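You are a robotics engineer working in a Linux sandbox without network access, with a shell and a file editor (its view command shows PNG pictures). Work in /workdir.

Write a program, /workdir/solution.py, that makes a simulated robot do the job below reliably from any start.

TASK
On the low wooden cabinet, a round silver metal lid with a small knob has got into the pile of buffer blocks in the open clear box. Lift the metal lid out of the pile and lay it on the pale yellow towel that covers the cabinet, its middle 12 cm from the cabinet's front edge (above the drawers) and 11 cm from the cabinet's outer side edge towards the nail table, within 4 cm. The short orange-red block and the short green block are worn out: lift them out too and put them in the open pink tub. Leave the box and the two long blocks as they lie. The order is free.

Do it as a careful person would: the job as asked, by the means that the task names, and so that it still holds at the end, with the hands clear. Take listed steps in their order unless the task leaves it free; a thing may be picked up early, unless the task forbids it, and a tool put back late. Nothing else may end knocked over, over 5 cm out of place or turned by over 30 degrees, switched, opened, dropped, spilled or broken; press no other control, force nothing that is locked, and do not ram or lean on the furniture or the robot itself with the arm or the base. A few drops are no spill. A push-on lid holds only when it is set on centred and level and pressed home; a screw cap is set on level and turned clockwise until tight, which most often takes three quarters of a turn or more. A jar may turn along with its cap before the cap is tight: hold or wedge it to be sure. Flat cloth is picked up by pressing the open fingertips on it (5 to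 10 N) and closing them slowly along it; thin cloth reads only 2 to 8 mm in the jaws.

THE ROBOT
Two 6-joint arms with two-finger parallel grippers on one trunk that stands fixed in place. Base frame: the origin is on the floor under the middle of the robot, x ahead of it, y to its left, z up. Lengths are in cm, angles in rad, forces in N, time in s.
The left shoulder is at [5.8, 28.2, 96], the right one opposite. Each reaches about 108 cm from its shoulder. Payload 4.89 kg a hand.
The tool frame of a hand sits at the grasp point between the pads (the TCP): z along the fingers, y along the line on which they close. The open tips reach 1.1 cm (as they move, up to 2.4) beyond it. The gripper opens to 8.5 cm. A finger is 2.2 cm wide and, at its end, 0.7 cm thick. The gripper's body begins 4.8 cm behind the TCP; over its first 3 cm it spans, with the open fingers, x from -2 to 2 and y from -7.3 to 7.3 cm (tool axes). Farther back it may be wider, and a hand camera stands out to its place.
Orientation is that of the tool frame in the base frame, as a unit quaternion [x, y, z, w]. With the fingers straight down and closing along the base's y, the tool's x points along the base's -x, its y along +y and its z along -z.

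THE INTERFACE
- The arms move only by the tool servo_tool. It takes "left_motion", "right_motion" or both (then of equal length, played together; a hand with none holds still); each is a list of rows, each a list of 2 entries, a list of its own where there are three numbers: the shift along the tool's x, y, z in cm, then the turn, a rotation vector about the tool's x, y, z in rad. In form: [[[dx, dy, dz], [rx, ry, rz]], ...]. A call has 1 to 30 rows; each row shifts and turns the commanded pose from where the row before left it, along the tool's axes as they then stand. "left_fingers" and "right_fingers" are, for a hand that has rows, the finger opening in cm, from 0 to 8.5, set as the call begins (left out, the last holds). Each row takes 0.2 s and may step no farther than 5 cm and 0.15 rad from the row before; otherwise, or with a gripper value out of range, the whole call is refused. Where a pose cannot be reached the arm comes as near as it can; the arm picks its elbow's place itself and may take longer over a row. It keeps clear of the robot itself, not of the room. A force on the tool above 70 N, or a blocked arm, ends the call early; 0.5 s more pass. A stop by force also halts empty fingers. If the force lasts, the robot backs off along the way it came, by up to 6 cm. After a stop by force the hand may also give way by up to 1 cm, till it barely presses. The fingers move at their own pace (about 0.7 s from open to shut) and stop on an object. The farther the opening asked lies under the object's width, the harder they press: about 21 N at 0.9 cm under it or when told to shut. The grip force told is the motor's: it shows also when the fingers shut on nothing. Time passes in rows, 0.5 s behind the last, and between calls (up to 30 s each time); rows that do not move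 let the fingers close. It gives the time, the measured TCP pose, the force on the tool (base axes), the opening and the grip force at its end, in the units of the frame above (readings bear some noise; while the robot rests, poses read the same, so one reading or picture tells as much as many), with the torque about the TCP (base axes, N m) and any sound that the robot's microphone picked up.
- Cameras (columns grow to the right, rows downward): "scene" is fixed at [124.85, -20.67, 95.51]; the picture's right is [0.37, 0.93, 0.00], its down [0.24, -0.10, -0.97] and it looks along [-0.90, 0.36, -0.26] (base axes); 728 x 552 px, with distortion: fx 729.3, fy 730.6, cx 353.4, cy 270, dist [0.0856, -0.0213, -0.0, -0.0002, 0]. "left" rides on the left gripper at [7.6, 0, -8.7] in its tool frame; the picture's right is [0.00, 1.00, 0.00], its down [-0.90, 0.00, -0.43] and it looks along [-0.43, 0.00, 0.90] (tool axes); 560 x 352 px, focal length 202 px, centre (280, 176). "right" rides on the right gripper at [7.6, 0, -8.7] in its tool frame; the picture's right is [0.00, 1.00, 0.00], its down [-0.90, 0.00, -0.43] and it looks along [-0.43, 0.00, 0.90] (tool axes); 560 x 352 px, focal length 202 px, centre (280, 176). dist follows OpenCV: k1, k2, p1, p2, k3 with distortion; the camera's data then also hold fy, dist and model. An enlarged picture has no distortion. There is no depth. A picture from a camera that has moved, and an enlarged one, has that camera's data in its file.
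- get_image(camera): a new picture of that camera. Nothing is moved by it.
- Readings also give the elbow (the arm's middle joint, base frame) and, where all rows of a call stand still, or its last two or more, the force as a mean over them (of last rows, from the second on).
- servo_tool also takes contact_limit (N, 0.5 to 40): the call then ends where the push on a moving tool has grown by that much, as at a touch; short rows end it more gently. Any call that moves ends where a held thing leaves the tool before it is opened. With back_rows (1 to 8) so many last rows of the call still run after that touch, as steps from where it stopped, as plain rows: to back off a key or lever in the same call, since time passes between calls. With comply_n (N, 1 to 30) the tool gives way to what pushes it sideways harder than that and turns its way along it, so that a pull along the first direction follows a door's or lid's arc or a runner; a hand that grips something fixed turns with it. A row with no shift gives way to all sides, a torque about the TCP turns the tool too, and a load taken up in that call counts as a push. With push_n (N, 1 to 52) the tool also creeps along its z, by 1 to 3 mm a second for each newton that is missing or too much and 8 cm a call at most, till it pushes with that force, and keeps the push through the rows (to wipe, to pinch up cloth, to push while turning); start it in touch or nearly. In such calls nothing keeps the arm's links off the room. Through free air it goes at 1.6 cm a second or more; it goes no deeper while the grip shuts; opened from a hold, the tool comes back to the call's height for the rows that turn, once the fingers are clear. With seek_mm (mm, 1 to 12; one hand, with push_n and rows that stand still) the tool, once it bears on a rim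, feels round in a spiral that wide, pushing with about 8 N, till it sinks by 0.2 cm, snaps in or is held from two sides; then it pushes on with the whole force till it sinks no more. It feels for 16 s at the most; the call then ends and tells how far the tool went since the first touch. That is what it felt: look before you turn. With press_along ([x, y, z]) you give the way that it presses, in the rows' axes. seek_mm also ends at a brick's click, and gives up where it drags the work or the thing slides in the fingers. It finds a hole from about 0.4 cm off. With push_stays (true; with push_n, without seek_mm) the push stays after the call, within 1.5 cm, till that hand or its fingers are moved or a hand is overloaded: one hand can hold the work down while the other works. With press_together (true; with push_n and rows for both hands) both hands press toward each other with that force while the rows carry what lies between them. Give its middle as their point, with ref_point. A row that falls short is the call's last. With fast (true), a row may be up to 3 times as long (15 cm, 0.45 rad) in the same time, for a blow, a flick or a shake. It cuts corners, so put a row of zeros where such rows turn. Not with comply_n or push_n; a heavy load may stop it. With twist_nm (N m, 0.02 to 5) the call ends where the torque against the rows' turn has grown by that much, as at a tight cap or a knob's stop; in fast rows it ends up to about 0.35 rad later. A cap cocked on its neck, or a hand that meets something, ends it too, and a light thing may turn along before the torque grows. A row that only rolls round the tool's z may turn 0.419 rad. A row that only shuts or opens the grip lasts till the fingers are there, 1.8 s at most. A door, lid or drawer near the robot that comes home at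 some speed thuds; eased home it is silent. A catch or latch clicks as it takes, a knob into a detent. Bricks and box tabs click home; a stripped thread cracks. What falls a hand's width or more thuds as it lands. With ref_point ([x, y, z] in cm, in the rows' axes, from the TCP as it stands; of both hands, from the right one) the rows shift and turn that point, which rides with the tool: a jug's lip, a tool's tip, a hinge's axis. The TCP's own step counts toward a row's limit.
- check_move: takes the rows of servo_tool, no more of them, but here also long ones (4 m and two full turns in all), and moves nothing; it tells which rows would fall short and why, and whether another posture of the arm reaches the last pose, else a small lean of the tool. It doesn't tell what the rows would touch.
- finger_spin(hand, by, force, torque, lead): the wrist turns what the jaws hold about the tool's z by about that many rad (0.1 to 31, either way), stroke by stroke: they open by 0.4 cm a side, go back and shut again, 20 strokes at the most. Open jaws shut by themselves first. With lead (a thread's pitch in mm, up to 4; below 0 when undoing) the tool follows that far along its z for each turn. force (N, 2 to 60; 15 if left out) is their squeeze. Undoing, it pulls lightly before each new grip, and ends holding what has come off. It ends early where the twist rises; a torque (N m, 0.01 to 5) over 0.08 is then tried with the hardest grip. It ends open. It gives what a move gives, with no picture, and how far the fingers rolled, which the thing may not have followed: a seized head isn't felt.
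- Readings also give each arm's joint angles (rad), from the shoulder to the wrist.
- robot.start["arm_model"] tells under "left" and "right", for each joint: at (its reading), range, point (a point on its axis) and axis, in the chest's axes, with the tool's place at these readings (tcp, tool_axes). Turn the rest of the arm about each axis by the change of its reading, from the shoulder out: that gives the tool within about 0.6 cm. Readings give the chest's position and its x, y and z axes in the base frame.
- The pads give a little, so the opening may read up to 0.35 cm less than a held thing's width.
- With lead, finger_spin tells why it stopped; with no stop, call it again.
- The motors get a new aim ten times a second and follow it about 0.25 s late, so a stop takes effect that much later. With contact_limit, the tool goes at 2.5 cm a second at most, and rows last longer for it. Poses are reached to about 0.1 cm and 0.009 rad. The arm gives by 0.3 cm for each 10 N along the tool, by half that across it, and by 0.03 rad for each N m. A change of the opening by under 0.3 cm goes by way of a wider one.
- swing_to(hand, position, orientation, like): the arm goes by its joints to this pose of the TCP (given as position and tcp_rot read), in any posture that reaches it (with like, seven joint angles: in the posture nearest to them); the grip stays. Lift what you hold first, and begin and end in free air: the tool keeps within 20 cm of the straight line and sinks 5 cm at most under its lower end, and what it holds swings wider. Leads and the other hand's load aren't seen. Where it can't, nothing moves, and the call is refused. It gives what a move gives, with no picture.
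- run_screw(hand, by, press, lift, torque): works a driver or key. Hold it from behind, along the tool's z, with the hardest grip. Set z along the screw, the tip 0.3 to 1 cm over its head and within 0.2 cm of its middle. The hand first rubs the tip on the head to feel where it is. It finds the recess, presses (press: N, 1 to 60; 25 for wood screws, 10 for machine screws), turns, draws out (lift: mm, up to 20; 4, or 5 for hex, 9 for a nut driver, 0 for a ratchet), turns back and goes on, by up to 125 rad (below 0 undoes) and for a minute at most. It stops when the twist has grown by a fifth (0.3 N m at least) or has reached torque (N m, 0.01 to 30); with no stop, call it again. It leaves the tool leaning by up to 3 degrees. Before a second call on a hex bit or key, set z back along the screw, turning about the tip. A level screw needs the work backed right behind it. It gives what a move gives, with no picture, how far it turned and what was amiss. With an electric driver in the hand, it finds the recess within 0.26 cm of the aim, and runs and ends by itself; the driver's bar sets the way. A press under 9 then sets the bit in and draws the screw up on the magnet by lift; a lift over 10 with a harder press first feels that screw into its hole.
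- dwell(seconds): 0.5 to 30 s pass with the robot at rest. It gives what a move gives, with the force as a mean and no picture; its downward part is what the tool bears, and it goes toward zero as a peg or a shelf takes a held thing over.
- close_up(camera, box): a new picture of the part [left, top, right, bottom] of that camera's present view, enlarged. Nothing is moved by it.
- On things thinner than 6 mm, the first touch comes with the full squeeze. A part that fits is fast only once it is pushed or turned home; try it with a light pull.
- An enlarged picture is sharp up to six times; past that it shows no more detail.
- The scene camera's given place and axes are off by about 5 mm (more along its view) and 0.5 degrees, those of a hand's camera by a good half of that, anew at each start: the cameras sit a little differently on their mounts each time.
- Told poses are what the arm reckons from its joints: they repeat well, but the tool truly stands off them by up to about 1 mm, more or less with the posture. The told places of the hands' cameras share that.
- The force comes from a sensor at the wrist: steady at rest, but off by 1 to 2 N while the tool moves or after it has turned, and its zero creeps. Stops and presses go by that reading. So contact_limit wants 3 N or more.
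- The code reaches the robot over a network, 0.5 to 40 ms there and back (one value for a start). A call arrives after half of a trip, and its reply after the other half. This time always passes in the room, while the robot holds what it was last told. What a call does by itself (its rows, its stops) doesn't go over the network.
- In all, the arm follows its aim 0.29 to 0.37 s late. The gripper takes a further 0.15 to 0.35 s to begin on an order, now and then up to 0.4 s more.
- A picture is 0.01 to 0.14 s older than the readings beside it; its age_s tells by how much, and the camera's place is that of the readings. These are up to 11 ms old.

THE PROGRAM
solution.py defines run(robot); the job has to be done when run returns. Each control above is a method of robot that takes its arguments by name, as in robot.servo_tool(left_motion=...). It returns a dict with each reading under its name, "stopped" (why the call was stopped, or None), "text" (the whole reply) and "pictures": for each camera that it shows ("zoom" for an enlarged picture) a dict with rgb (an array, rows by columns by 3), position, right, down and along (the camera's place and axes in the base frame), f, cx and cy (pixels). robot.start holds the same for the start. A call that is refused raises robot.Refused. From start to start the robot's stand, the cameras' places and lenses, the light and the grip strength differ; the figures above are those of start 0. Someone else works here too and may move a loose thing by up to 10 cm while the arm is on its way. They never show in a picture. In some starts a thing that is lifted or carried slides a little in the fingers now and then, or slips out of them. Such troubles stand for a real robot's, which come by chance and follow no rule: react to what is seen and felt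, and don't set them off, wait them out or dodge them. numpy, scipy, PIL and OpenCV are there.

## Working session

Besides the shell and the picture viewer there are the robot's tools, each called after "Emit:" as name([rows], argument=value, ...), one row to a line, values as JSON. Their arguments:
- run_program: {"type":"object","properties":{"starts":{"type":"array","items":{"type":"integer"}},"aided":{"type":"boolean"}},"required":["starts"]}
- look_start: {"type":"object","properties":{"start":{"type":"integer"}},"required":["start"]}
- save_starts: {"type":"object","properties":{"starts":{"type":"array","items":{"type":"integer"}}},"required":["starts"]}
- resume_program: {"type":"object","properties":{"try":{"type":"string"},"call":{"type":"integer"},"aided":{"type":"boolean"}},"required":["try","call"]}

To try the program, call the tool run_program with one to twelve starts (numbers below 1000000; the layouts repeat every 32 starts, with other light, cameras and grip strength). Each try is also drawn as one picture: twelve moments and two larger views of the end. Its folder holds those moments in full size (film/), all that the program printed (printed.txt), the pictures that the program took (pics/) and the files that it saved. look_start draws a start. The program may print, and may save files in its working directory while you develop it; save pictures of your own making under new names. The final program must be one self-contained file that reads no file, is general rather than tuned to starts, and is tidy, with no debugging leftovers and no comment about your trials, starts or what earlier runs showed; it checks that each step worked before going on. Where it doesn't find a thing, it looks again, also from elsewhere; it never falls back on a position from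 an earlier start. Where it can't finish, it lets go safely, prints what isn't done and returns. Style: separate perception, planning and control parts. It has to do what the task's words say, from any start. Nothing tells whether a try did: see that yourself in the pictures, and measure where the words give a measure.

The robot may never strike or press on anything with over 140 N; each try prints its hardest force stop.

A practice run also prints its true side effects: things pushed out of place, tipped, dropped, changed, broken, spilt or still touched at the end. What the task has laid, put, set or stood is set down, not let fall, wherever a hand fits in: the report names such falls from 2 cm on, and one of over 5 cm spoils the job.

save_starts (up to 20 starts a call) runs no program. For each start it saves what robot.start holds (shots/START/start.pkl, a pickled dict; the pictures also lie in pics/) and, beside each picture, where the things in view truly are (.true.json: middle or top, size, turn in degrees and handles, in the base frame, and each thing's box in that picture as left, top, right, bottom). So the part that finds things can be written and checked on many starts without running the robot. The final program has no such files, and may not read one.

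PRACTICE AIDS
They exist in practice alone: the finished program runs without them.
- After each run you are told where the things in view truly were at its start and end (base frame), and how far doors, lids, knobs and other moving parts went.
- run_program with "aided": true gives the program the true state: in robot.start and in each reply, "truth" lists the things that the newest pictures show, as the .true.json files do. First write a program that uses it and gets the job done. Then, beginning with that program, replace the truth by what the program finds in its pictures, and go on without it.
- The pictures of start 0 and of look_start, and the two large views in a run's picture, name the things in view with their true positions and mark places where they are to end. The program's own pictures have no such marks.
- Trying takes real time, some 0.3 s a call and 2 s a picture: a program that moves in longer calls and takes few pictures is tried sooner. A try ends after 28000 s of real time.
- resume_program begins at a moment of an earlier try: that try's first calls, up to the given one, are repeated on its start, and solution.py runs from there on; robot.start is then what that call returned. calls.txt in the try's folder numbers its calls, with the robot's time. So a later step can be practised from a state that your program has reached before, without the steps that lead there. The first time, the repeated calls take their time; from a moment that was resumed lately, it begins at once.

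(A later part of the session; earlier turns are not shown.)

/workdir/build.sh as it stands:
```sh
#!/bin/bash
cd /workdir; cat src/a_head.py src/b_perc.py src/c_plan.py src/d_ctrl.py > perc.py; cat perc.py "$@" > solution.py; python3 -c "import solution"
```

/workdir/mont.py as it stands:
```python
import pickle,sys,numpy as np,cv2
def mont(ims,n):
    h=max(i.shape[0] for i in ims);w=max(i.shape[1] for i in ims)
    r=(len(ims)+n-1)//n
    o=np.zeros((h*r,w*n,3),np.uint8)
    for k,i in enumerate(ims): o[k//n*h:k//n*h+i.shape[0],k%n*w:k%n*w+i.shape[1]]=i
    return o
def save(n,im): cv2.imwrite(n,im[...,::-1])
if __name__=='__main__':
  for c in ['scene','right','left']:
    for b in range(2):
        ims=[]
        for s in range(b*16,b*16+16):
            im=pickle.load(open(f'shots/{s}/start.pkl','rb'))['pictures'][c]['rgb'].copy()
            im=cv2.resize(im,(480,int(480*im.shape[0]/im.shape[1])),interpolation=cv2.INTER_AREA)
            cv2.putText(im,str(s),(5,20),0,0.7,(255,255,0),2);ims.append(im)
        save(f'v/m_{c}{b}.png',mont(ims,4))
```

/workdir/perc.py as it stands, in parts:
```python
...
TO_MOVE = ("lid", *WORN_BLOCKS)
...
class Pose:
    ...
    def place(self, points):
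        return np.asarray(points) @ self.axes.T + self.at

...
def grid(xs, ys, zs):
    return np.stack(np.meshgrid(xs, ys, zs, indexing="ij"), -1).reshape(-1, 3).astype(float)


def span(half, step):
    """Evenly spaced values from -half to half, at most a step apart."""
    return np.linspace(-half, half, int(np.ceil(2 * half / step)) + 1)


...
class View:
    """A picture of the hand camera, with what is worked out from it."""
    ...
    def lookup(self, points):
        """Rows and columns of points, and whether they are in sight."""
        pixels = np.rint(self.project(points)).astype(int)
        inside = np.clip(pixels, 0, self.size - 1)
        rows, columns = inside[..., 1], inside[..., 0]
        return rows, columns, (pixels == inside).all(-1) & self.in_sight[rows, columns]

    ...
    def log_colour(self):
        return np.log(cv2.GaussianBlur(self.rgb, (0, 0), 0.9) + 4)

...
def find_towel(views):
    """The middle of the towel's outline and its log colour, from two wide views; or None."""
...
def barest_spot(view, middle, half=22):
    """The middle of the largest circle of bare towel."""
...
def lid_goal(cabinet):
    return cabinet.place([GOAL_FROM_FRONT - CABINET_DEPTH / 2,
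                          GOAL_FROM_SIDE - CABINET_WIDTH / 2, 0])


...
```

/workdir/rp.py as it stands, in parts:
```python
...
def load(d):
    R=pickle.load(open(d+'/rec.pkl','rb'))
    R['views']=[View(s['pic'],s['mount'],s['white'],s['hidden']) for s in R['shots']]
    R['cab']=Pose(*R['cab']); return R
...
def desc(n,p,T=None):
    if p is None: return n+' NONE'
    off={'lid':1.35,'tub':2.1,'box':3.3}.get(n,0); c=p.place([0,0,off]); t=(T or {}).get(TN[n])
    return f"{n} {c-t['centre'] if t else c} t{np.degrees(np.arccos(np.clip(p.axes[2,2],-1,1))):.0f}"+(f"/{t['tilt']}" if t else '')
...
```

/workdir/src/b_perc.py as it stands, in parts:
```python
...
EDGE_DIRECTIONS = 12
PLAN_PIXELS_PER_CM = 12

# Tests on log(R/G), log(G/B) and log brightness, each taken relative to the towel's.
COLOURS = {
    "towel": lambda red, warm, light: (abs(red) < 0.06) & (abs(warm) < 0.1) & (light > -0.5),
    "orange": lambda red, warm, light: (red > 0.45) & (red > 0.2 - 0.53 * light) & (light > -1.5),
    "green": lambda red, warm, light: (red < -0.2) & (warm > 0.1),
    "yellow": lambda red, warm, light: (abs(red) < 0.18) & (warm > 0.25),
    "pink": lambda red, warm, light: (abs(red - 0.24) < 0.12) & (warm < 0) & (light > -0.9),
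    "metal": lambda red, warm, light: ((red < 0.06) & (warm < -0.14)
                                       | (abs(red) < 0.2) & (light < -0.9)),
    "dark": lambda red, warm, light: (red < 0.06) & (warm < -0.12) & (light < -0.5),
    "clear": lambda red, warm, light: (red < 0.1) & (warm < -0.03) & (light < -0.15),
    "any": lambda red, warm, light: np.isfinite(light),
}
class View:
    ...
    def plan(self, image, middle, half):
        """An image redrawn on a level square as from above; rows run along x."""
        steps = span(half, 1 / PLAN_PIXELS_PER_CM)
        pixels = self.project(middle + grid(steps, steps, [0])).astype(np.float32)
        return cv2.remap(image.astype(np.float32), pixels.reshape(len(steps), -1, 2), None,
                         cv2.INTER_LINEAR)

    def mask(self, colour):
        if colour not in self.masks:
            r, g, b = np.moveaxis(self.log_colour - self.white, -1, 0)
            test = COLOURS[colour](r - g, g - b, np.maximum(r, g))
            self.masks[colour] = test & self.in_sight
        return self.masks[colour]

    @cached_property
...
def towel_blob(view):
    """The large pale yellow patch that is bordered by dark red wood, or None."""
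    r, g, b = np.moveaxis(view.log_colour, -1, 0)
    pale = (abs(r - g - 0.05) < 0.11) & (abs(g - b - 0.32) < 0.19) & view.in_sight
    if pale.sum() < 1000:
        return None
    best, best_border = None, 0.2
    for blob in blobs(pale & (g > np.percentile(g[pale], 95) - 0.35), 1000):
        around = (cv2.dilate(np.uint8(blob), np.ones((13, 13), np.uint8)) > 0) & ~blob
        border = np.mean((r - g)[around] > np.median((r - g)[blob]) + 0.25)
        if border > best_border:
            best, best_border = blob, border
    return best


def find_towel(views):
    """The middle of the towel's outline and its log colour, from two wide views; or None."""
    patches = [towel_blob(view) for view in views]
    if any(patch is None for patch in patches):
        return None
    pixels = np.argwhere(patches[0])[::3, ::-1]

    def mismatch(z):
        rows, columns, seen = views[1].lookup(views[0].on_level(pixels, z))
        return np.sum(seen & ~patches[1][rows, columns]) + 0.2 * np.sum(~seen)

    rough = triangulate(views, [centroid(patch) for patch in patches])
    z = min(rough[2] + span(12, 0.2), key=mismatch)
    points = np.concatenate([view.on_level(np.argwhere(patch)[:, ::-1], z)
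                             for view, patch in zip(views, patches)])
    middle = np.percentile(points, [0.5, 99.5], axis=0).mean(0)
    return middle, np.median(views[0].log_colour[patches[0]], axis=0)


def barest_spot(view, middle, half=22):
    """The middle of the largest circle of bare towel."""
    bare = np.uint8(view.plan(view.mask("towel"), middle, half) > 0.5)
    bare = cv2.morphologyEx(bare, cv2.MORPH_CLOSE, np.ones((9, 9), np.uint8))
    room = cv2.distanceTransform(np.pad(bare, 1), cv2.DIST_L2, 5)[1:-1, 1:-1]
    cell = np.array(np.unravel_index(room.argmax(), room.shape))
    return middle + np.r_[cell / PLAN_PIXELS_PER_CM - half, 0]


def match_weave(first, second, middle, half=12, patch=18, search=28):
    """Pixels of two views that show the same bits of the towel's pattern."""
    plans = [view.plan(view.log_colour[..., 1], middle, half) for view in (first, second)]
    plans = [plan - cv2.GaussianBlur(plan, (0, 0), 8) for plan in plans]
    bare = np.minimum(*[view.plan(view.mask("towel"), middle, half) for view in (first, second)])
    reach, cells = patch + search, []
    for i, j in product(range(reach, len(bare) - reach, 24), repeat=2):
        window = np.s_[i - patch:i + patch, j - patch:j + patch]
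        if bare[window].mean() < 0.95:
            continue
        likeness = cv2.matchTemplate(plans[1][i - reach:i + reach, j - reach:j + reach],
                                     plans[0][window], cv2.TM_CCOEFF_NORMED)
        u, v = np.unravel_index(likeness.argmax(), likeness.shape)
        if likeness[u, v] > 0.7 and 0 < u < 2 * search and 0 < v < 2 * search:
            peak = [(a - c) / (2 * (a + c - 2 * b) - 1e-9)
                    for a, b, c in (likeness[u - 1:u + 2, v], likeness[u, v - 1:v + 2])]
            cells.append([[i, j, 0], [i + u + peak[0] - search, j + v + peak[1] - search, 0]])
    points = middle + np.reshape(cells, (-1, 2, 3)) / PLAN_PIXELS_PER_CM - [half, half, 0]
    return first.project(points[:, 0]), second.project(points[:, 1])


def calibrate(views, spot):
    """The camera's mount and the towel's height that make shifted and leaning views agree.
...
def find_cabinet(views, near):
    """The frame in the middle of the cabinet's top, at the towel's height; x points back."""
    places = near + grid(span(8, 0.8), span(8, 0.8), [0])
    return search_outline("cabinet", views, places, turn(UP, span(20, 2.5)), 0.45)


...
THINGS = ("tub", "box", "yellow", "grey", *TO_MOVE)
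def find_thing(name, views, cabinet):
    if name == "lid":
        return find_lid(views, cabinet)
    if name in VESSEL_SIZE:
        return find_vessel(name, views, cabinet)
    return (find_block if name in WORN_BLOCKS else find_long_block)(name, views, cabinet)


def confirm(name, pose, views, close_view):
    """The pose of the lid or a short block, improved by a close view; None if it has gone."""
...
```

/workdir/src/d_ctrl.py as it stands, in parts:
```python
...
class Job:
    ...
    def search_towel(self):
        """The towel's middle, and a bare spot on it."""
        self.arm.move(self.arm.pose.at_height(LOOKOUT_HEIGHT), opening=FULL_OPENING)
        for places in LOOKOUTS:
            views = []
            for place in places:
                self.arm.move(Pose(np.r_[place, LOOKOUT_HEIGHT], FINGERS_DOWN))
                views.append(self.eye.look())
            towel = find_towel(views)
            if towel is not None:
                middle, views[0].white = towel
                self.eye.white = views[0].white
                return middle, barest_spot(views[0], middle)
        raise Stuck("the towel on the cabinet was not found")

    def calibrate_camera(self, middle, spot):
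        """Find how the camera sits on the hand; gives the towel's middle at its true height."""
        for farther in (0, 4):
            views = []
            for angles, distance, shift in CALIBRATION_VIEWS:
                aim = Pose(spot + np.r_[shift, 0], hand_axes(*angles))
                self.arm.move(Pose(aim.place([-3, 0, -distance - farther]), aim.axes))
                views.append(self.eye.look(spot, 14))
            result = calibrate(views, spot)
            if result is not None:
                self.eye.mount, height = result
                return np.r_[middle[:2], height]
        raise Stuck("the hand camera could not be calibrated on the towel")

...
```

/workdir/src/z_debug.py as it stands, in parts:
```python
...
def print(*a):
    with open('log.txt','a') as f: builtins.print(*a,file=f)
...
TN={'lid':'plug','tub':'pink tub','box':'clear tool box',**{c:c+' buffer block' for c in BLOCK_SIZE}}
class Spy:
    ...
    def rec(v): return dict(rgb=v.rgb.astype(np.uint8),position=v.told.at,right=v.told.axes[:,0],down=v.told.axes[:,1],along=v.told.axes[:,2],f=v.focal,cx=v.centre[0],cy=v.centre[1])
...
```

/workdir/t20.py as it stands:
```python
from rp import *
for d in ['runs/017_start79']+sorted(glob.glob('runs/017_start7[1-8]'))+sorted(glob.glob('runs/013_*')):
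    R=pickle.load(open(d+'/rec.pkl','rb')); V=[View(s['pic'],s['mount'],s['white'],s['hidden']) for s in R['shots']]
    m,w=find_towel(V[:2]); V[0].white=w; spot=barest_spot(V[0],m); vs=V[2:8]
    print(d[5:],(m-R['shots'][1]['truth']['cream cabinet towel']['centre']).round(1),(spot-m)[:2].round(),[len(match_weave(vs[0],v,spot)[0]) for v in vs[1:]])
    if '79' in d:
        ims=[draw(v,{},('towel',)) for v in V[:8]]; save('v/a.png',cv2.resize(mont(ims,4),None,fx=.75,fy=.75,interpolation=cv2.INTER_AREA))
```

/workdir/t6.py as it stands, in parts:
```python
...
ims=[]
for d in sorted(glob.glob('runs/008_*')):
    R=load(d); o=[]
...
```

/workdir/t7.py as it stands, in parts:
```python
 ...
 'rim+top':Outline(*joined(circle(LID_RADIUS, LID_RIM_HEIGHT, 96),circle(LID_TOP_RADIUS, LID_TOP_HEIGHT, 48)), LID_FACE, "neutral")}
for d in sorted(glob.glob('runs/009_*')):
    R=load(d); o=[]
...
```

View /workdir/v/a.png

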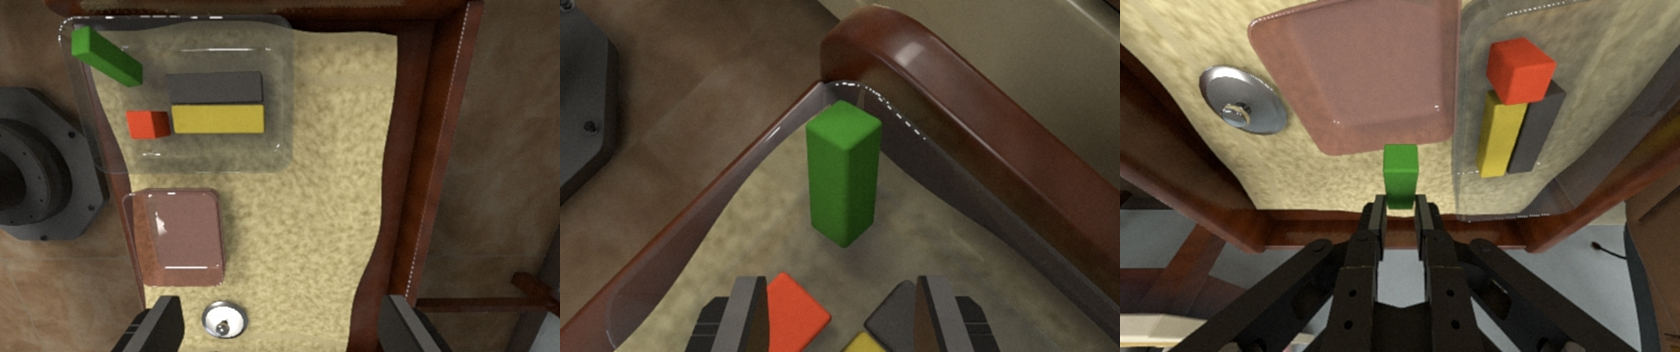

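```bash
cd /workdir && sed -i 's/V\[0\].white=w;/V[0].white=V[1].white=w;/' t20.py && python3 t20.py
```

```text
017_start79 [-0.6 -0.6  0.5] [  6. -10.] [0, 0, 0, 0, 0]
017_start71 [-0.4 -0.8  0.4] [  5. -11.] [67, 71, 67, 63, 67]
017_start72 [-0.6 -1.1  0.6] [  5. -11.] [68, 67, 67, 36, 63]
017_start73 [-0.8 -1.1  0.6] [  5. -10.] [69, 71, 68, 68, 67]
017_start74 [-0.6 -0.9 -0. ] [  5. -10.] [73, 74, 69, 72, 71]
017_start75 [-0.4 -0.6 -0.1] [  5. -10.] [73, 75, 70, 73, 74]
017_start76 [-0.8 -0.5  0.7] [  3. -11.] [64, 67, 66, 64, 64]
017_start77 [-0.5 -0.7  0. ] [  5. -11.] [70, 72, 68, 67, 69]
017_start78 [-0.3 -0.9 -0.2] [  5. -11.] [67, 69, 66, 56, 62]
013_start59 [-0.9 -0.6  1.2] [  5. -11.] [70, 71, 62, 66, 66]
013_start60 [-0.2 -1.   0.4] [  5. -11.] [70, 70, 67, 64, 64]
013_start61 [-0.5 -1.   0.3] [  5. -11.] [69, 66, 67, 62, 61]
013_start62 [-0.5 -1.   1.1] [  5. -11.] [68, 69, 64, 65, 66]
013_start63 [-0.1 -0.7  0.3] [  5. -11.] [72, 71, 69, 65, 72]
013_start64 [-0.9 -0.5  0.6] [  5. -11.] [69, 71, 68, 66, 63]
013_start65 [-0.7 -1.   0.6] [  5. -10.] [70, 71, 68, 67, 66]
013_start66 [-0.7 -1.   0.4] [  5. -10.] [73, 75, 68, 72, 69]
013_start67 [-0.6 -0.9  0.7] [  5. -10.] [73, 74, 69, 67, 68]
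013_start68 [-0.4 -0.4  0.4] [  3. -11.] [65, 67, 65, 63, 62]
013_start69 [-0.7 -0.7  0.4] [  5. -11.] [69, 69, 65, 50, 65]
013_start70 [-0.4 -0.5  0.6] [  5. -11.] [69, 67, 67, 66, 67]
```

View /workdir/v/a.png

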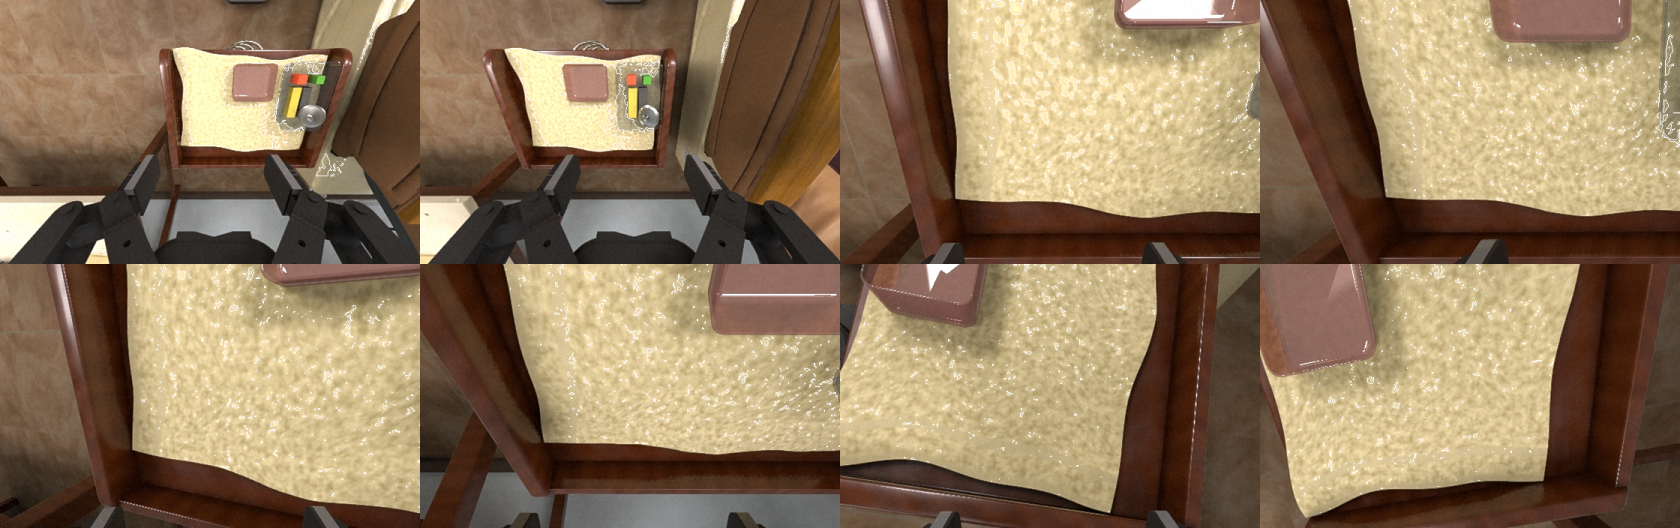

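```bash
cd /workdir && cat > t21.py <<'E'
from rp import *
rows=[]
for d in sorted(glob.glob('runs/017_*')+glob.glob('runs/013_*')+glob.glob('runs/008_*')+glob.glob('runs/009_*')+glob.glob('runs/015_*')):
    R=pickle.load(open(d+'/rec.pkl','rb')); V=[View(s['pic'],s['mount'],s['white'],s['hidden']) for s in R['shots'][:11]]
    m,w=find_towel(V[:2]); V[0].white=V[1].white=w; spot=barest_spot(V[0],m); o=[]
    for i in (0,2,5,8,9,10):
        r,c,s=V[i].lookup(spot+grid(span(5,.3),span(5,.3),[0])); o.append(np.median(V[i].log_colour[r[s],c[s]],0))
    rows.append((d[5:],np.array(o)))
rows.sort(key=lambda r:r[1][0,0])
for d,o in rows[:4]+rows[24:26]+rows[-8:]: print(d,'R',(np.exp(o[:,0])-4).round(),'r-g',o[:,0]-o[:,1],'g-b',o[:,1]-o[:,2])
O=np.array([o for _,o in rows]); print(len(O),[np.percentile(x,[0,50,100]) for x in (O[:,0,0]-O[:,0,1],O[:,0,1]-O[:,0,2],O[:,1,0]-O[:,1,1],O[:,1,1]-O[:,1,2])])
E
python3 t21.py 2>/dev/null
```

```text
008_start37 R [173. 160. 151. 164. 161. 165.] r-g [0.06 0.06 0.06 0.06 0.06 0.06] g-b [0.27 0.28 0.27 0.28 0.27 0.27]
009_start54 R [174. 131. 131. 145. 149. 137.] r-g [0.08 0.08 0.08 0.08 0.08 0.08] g-b [0.31 0.34 0.33 0.34 0.33 0.33]
015_start2 R [175. 155. 157. 159. 167. 159.] r-g [0.04 0.04 0.04 0.04 0.04 0.04] g-b [0.27 0.28 0.27 0.28 0.27 0.27]
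017_start73 R [176. 168. 153. 179. 161. 164.] r-g [0.04 0.04 0.03 0.04 0.03 0.03] g-b [0.25 0.25 0.25 0.25 0.24 0.25]
008_start36 R [201. 165. 171. 181. 167. 173.] r-g [0.11 0.11 0.11 0.11 0.11 0.11] g-b [0.29 0.31 0.3  0.31 0.3  0.3 ]
017_start12 R [201. 198. 182. 180. 212. 212.] r-g [0.08 0.08 0.08 0.08 0.07 0.07] g-b [0.3  0.31 0.31 0.31 0.31 0.31]
008_start35 R [220. 166. 179. 189. 181. 171.] r-g [0.02 0.03 0.03 0.03 0.03 0.03] g-b [0.25 0.25 0.24 0.25 0.25 0.25]
017_start71 R [224. 181. 176. 184. 162. 168.] r-g [0.1 0.1 0.1 0.1 0.1 0.1] g-b [0.34 0.37 0.36 0.37 0.36 0.36]
017_start78 R [233. 189. 183. 195. 182. 186.] r-g [0.05 0.05 0.05 0.05 0.05 0.05] g-b [0.25 0.26 0.26 0.26 0.26 0.26]
015_start4 R [234. 180. 196. 190. 185. 187.] r-g [0.02 0.02 0.02 0.02 0.02 0.02] g-b [0.25 0.27 0.25 0.26 0.26 0.26]
013_start62 R [242. 193. 192. 204. 202. 204.] r-g [0.04 0.05 0.05 0.05 0.05 0.05] g-b [0.29 0.3  0.29 0.29 0.29 0.29]
008_start40 R [251. 202. 185. 181. 194. 180.] r-g [0.05 0.07 0.07 0.08 0.07 0.07] g-b [0.33 0.35 0.35 0.35 0.35 0.35]
017_start79 R [254. 240. 222. 227. 229. 215.] r-g [0.01 0.1  0.1  0.1  0.1  0.1 ] g-b [0.26 0.28 0.27 0.28 0.27 0.28]
008_start32 R [254. 222. 228. 205. 212. 199.] r-g [0.03 0.08 0.08 0.08 0.08 0.08] g-b [0.26 0.27 0.26 0.27 0.26 0.26]
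52 [array([0.01, 0.06, 0.11]), array([0.21, 0.29, 0.37]), array([0.01, 0.06, 0.11]), array([0.22, 0.31, 0.39])]
```

```bash
cd /workdir && python3 - <<'E'
def sub(p,old,new):
    s=open(p).read(); assert s.count(old)==1,(p,old,s.count(old)); open(p,'w').write(s.replace(old,new))
p='src/b_perc.py'
s=open(p).read(); a=s.index('COLOURS = {'); b=s.index('    "any":')
s=s[:a]+'''COLOURS = {
    "towel": lambda red, warm, light: (abs(red) < 0.06) & (abs(warm) < 0.1) & (light > -0.4),
    "orange": lambda red, warm, light: (red > 0.45) & (red > 0.27 - 0.53 * light) & (light > -1.4),
    "green": lambda red, warm, light: (red < -0.2) & (warm > 0.1),
    "yellow": lambda red, warm, light: (abs(red) < 0.18) & (warm > 0.25),
    "pink": lambda red, warm, light: (abs(red - 0.24) < 0.12) & (warm < 0) & (light > -0.8),
    "metal": lambda red, warm, light: ((red < 0.06) & (warm < -0.14)
                                       | (abs(red) < 0.2) & (light < -0.78)),
    "dark": lambda red, warm, light: (red < 0.06) & (warm < -0.12) & (light < -0.38),
    "clear": lambda red, warm, light: (red < 0.1) & (warm < -0.04) & (light < -0.05),
'''+s[b:]
open(p,'w').write(s)
sub(p,'PLAN_PIXELS_PER_CM = 12\n','PLAN_PIXELS_PER_CM = 12\nBURNT_OUT = np.log(244)\n')
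sub(p,'''            self.masks[colour] = test & self.in_sight
        return self.masks[colour]
''','''            if colour == "towel":
                test |= self.burnt_yellow
            self.masks[colour] = test & self.in_sight
        return self.masks[colour]

    @property
    def burnt_yellow(self):
        """Pixels too bright for a true hue that may still be pale yellow."""
        r, g, b = np.moveaxis(self.log_colour, -1, 0)
        return (r > BURNT_OUT) & (r - g < 0.16) & (g - b > 0.02) & (g - b < 0.5)
''')
sub(p,'''    pale = (abs(r - g - 0.05) < 0.11) & (abs(g - b - 0.32) < 0.19) & view.in_sight
''','''    pale = (abs(r - g - 0.06) < 0.13) & (abs(g - b - 0.32) < 0.19) | view.burnt_yellow
    pale &= view.in_sight
''')
sub(p,'''    """The middle of the towel's outline and its log colour, from two wide views; or None."""''','''    """The middle of the towel's outline and a bare spot on it, from two wide views; or None."""''')
sub(p,'''    return middle, np.median(views[0].log_colour[patches[0]], axis=0)
''','''    return middle, barest_spot(views[0], patches[0], middle)
''')
sub(p,'def barest_spot(view, middle, half=22):','def barest_spot(view, patch, middle, half=22):')
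sub(p,'np.uint8(view.plan(view.mask("towel"), middle, half) > 0.5)','np.uint8(view.plan(patch, middle, half) > 0.5)')
sub(p,'''def match_weave(''','''def towel_colour(views, spot):
    """The towel's log colour about a bare spot; the hue is taken where it is not burnt out."""
    points = spot + grid(span(4, 0.2), span(4, 0.2), [0])
    colours = np.concatenate([view.log_colour[view.lookup(points)[:2]] for view in views])
    peaks = colours.max(1)
    sound = colours[peaks <= max(BURNT_OUT, np.percentile(peaks, 5))]
    return np.median(sound - sound[:, 2:], axis=0) + np.median(colours[:, 2])


def match_weave(''')
p='src/d_ctrl.py'
sub(p,'''                middle, views[0].white = towel
                self.eye.white = views[0].white
                return middle, barest_spot(views[0], middle)
''','''                return towel
''')
sub(p,'''        """Find how the camera sits on the hand; gives the towel's middle at its true height."""''','''        """Find how the camera sits on the hand and how it sees colours.

        Gives the towel's middle at its true height.
        """''')
sub(p,'''            result = calibrate(views, spot)
''','''            self.eye.white = towel_colour(views, spot)
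            for view in views:
                view.white = self.eye.white
            result = calibrate(views, spot)
''')
E
./build.sh src/z_debug.py; cat > t22.py <<'E'
"""offline stress test of the whole perception chain: t22.py modes runs..."""
from rp import *
from multiprocessing import Pool
MODES={'plain':(1,(1,1,1),0,0),'bright':(1.3,(1,1,1),0,0),'dark':(.65,(1,1,1),0,2),'warm':(1,(1.05,1,.92),0,0),'cold':(1,(.95,1,1.08),0,0),'blur':(1,(1,1,1),1.0,2),'grain':(1,(1,1,1),0,5)}
def one(a):
    d,mode=a; R=pickle.load(open(d+'/rec.pkl','rb')); S=R['shots']; g,cast,blur,noise=MODES[mode]; rng=np.random.default_rng(1); o=[]
    def view(i,mount,white):
        im=S[i]['pic']['rgb'].astype(np.float32)*g*np.float32(cast)
        if blur: im=cv2.GaussianBlur(im,(0,0),blur)
        return View({**S[i]['pic'],'rgb':np.clip(im+rng.normal(size=im.shape)*noise,0,255)},mount,white,S[i]['hidden'])
    V=[view(i,np.zeros(6),None) for i in range(8)]; t=find_towel(V[:2])
    if t is None: return f'{d} {mode} NO TOWEL'
    m,spot=t; w=towel_colour(V[2:],spot)
    for v in V: v.white=w
    n=min(len(match_weave(V[2],v,spot)[0]) for v in V[3:]); r=calibrate(V[2:],spot)
    if r is None: return f'{d} {mode} NO CALIB {n} {m} {spot}'
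    if n<25: o.append(f'few{n}')
    if not R['surveys']: return f'{d} {mode} calib ok {n} {r[1]:.2f}'
    mount,z=r; vs=[view(i,mount,w) for i in R['surveys'][0]]; cab=find_cabinet(vs,np.r_[m[:2],z])
    if cab is None: return f'{d} {mode} NO CAB'
    e=lid_goal(cab)-S[8]['truth']['cream cabinet towel']['centre']-[-4.2,-13.6,.2]
    if abs(e).max()>.5: o.append(f'goal{e}')
    for k,idx in enumerate(R['surveys'][:4]):
        vs=[view(i,mount,w) for i in idx]; T=S[idx[-1]]['truth']; tgt=(*TO_MOVE,None)[k]
        for nme in (THINGS if k==0 else (*TO_MOVE,'tub') if k==3 else (tgt,)):
            p=find_thing(nme,vs,cab); bad=lambda p:p is None or abs(p.place([0,0,{'lid':1.35,'tub':2.1,'box':3.3}.get(nme,0)])-T[TN[nme]]['centre']).max()>.5
            if bad(p): o.append(f's{k} '+desc(nme,p,T))
            if p and nme==tgt:
                p=confirm(nme,p,vs,view(idx[-1]+1,mount,w))
                if bad(p): o.append(f'c{k} '+desc(nme,p,T))
    return f'{d} {mode} '+'; '.join(o) if o else ''
if __name__=='__main__':
    jobs=[(d,m) for m in sys.argv[1].split(',') for d in sys.argv[2:]]
    with Pool(2) as P:
        for o in P.imap(one,jobs):
            if o: print(o[5:],flush=True)
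    print(len(jobs),'checked')
E
export OMP_NUM_THREADS=1 OPENBLAS_NUM_THREADS=1; time python3 t22.py plain,bright,dark,warm,cold,blur,grain runs/017_start7{9,1,3} runs/008_start{32,37,40} runs/013_start62
```

```text
017_start79 plain calib ok 62 60.02
008_start37 plain s0 grey [-0.3  -0.55 -0.03] t0/1
017_start79 bright NO CALIB 0 [63.9  -8.73 60.32] [73.56 -0.48 60.32]
008_start37 bright s0 grey [-0.3  -0.53 -0.03] t0/1
017_start79 dark calib ok 63 60.02
017_start79 warm calib ok 62 60.02
008_start37 warm s0 grey [-0.3  -0.56 -0.03] t0/1
017_start79 cold calib ok 62 60.02
008_start37 cold s0 grey [-0.3  -0.54 -0.03] t0/1
017_start79 blur calib ok 63 60.02
017_start71 blur s0 grey [-0.22 -0.57  0.02] t0/1
008_start37 blur s0 grey [-0.3  -0.56 -0.03] t0/1
017_start79 grain calib ok 63 60.02
008_start37 grain s0 grey [-0.28 -0.59 -0.03] t0/1
49 checked
real	4m6.525s
user	7m59.129s
sys	0m2.665s
```

Emit:
save_starts(starts=[200,201,202,203,204,205,206,207,208,209,210,211,212,213,214,215,216,217,218,219])

```text
shots/200: start.pkl, pics/000_scene.true.json, pics/000_right.true.json, pics/000_left.true.json
shots/201: start.pkl, pics/000_scene.true.json, pics/000_right.true.json, pics/000_left.true.json
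shots/202: start.pkl, pics/000_scene.true.json, pics/000_right.true.json, pics/000_left.true.json
shots/203: start.pkl, pics/000_scene.true.json, pics/000_right.true.json, pics/000_left.true.json
shots/204: start.pkl, pics/000_scene.true.json, pics/000_right.true.json, pics/000_left.true.json
shots/205: start.pkl, pics/000_scene.true.json, pics/000_right.true.json, pics/000_left.true.json
shots/206: start.pkl, pics/000_scene.true.json, pics/000_right.true.json, pics/000_left.true.json
shots/207: start.pkl, pics/000_scene.true.json, pics/000_right.true.json, pics/000_left.true.json
shots/208: start.pkl, pics/000_scene.true.json, pics/000_right.true.json, pics/000_left.true.json
shots/209: start.pkl, pics/000_scene.true.json, pics/000_right.true.json, pics/000_left.true.json
shots/210: start.pkl, pics/000_scene.true.json, pics/000_right.true.json, pics/000_left.true.json
shots/211: start.pkl, pics/000_scene.true.json, pics/000_right.true.json, pics/000_left.true.json
shots/212: start.pkl, pics/000_scene.true.json, pics/000_right.true.json, pics/000_left.true.json
shots/213: start.pkl, pics/000_scene.true.json, pics/000_right.true.json, pics/000_left.true.json
shots/214: start.pkl, pics/000_scene.true.json, pics/000_right.true.json, pics/000_left.true.json
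shots/215: start.pkl, pics/000_scene.true.json, pics/000_right.true.json, pics/000_left.true.json
shots/216: start.pkl, pics/000_scene.true.json, pics/000_right.true.json, pics/000_left.true.json
shots/217: start.pkl, pics/000_scene.true.json, pics/000_right.true.json, pics/000_left.true.json
shots/218: start.pkl, pics/000_scene.true.json, pics/000_right.true.json, pics/000_left.true.json
shots/219: start.pkl, pics/000_scene.true.json, pics/000_right.true.json, pics/000_left.true.json
```

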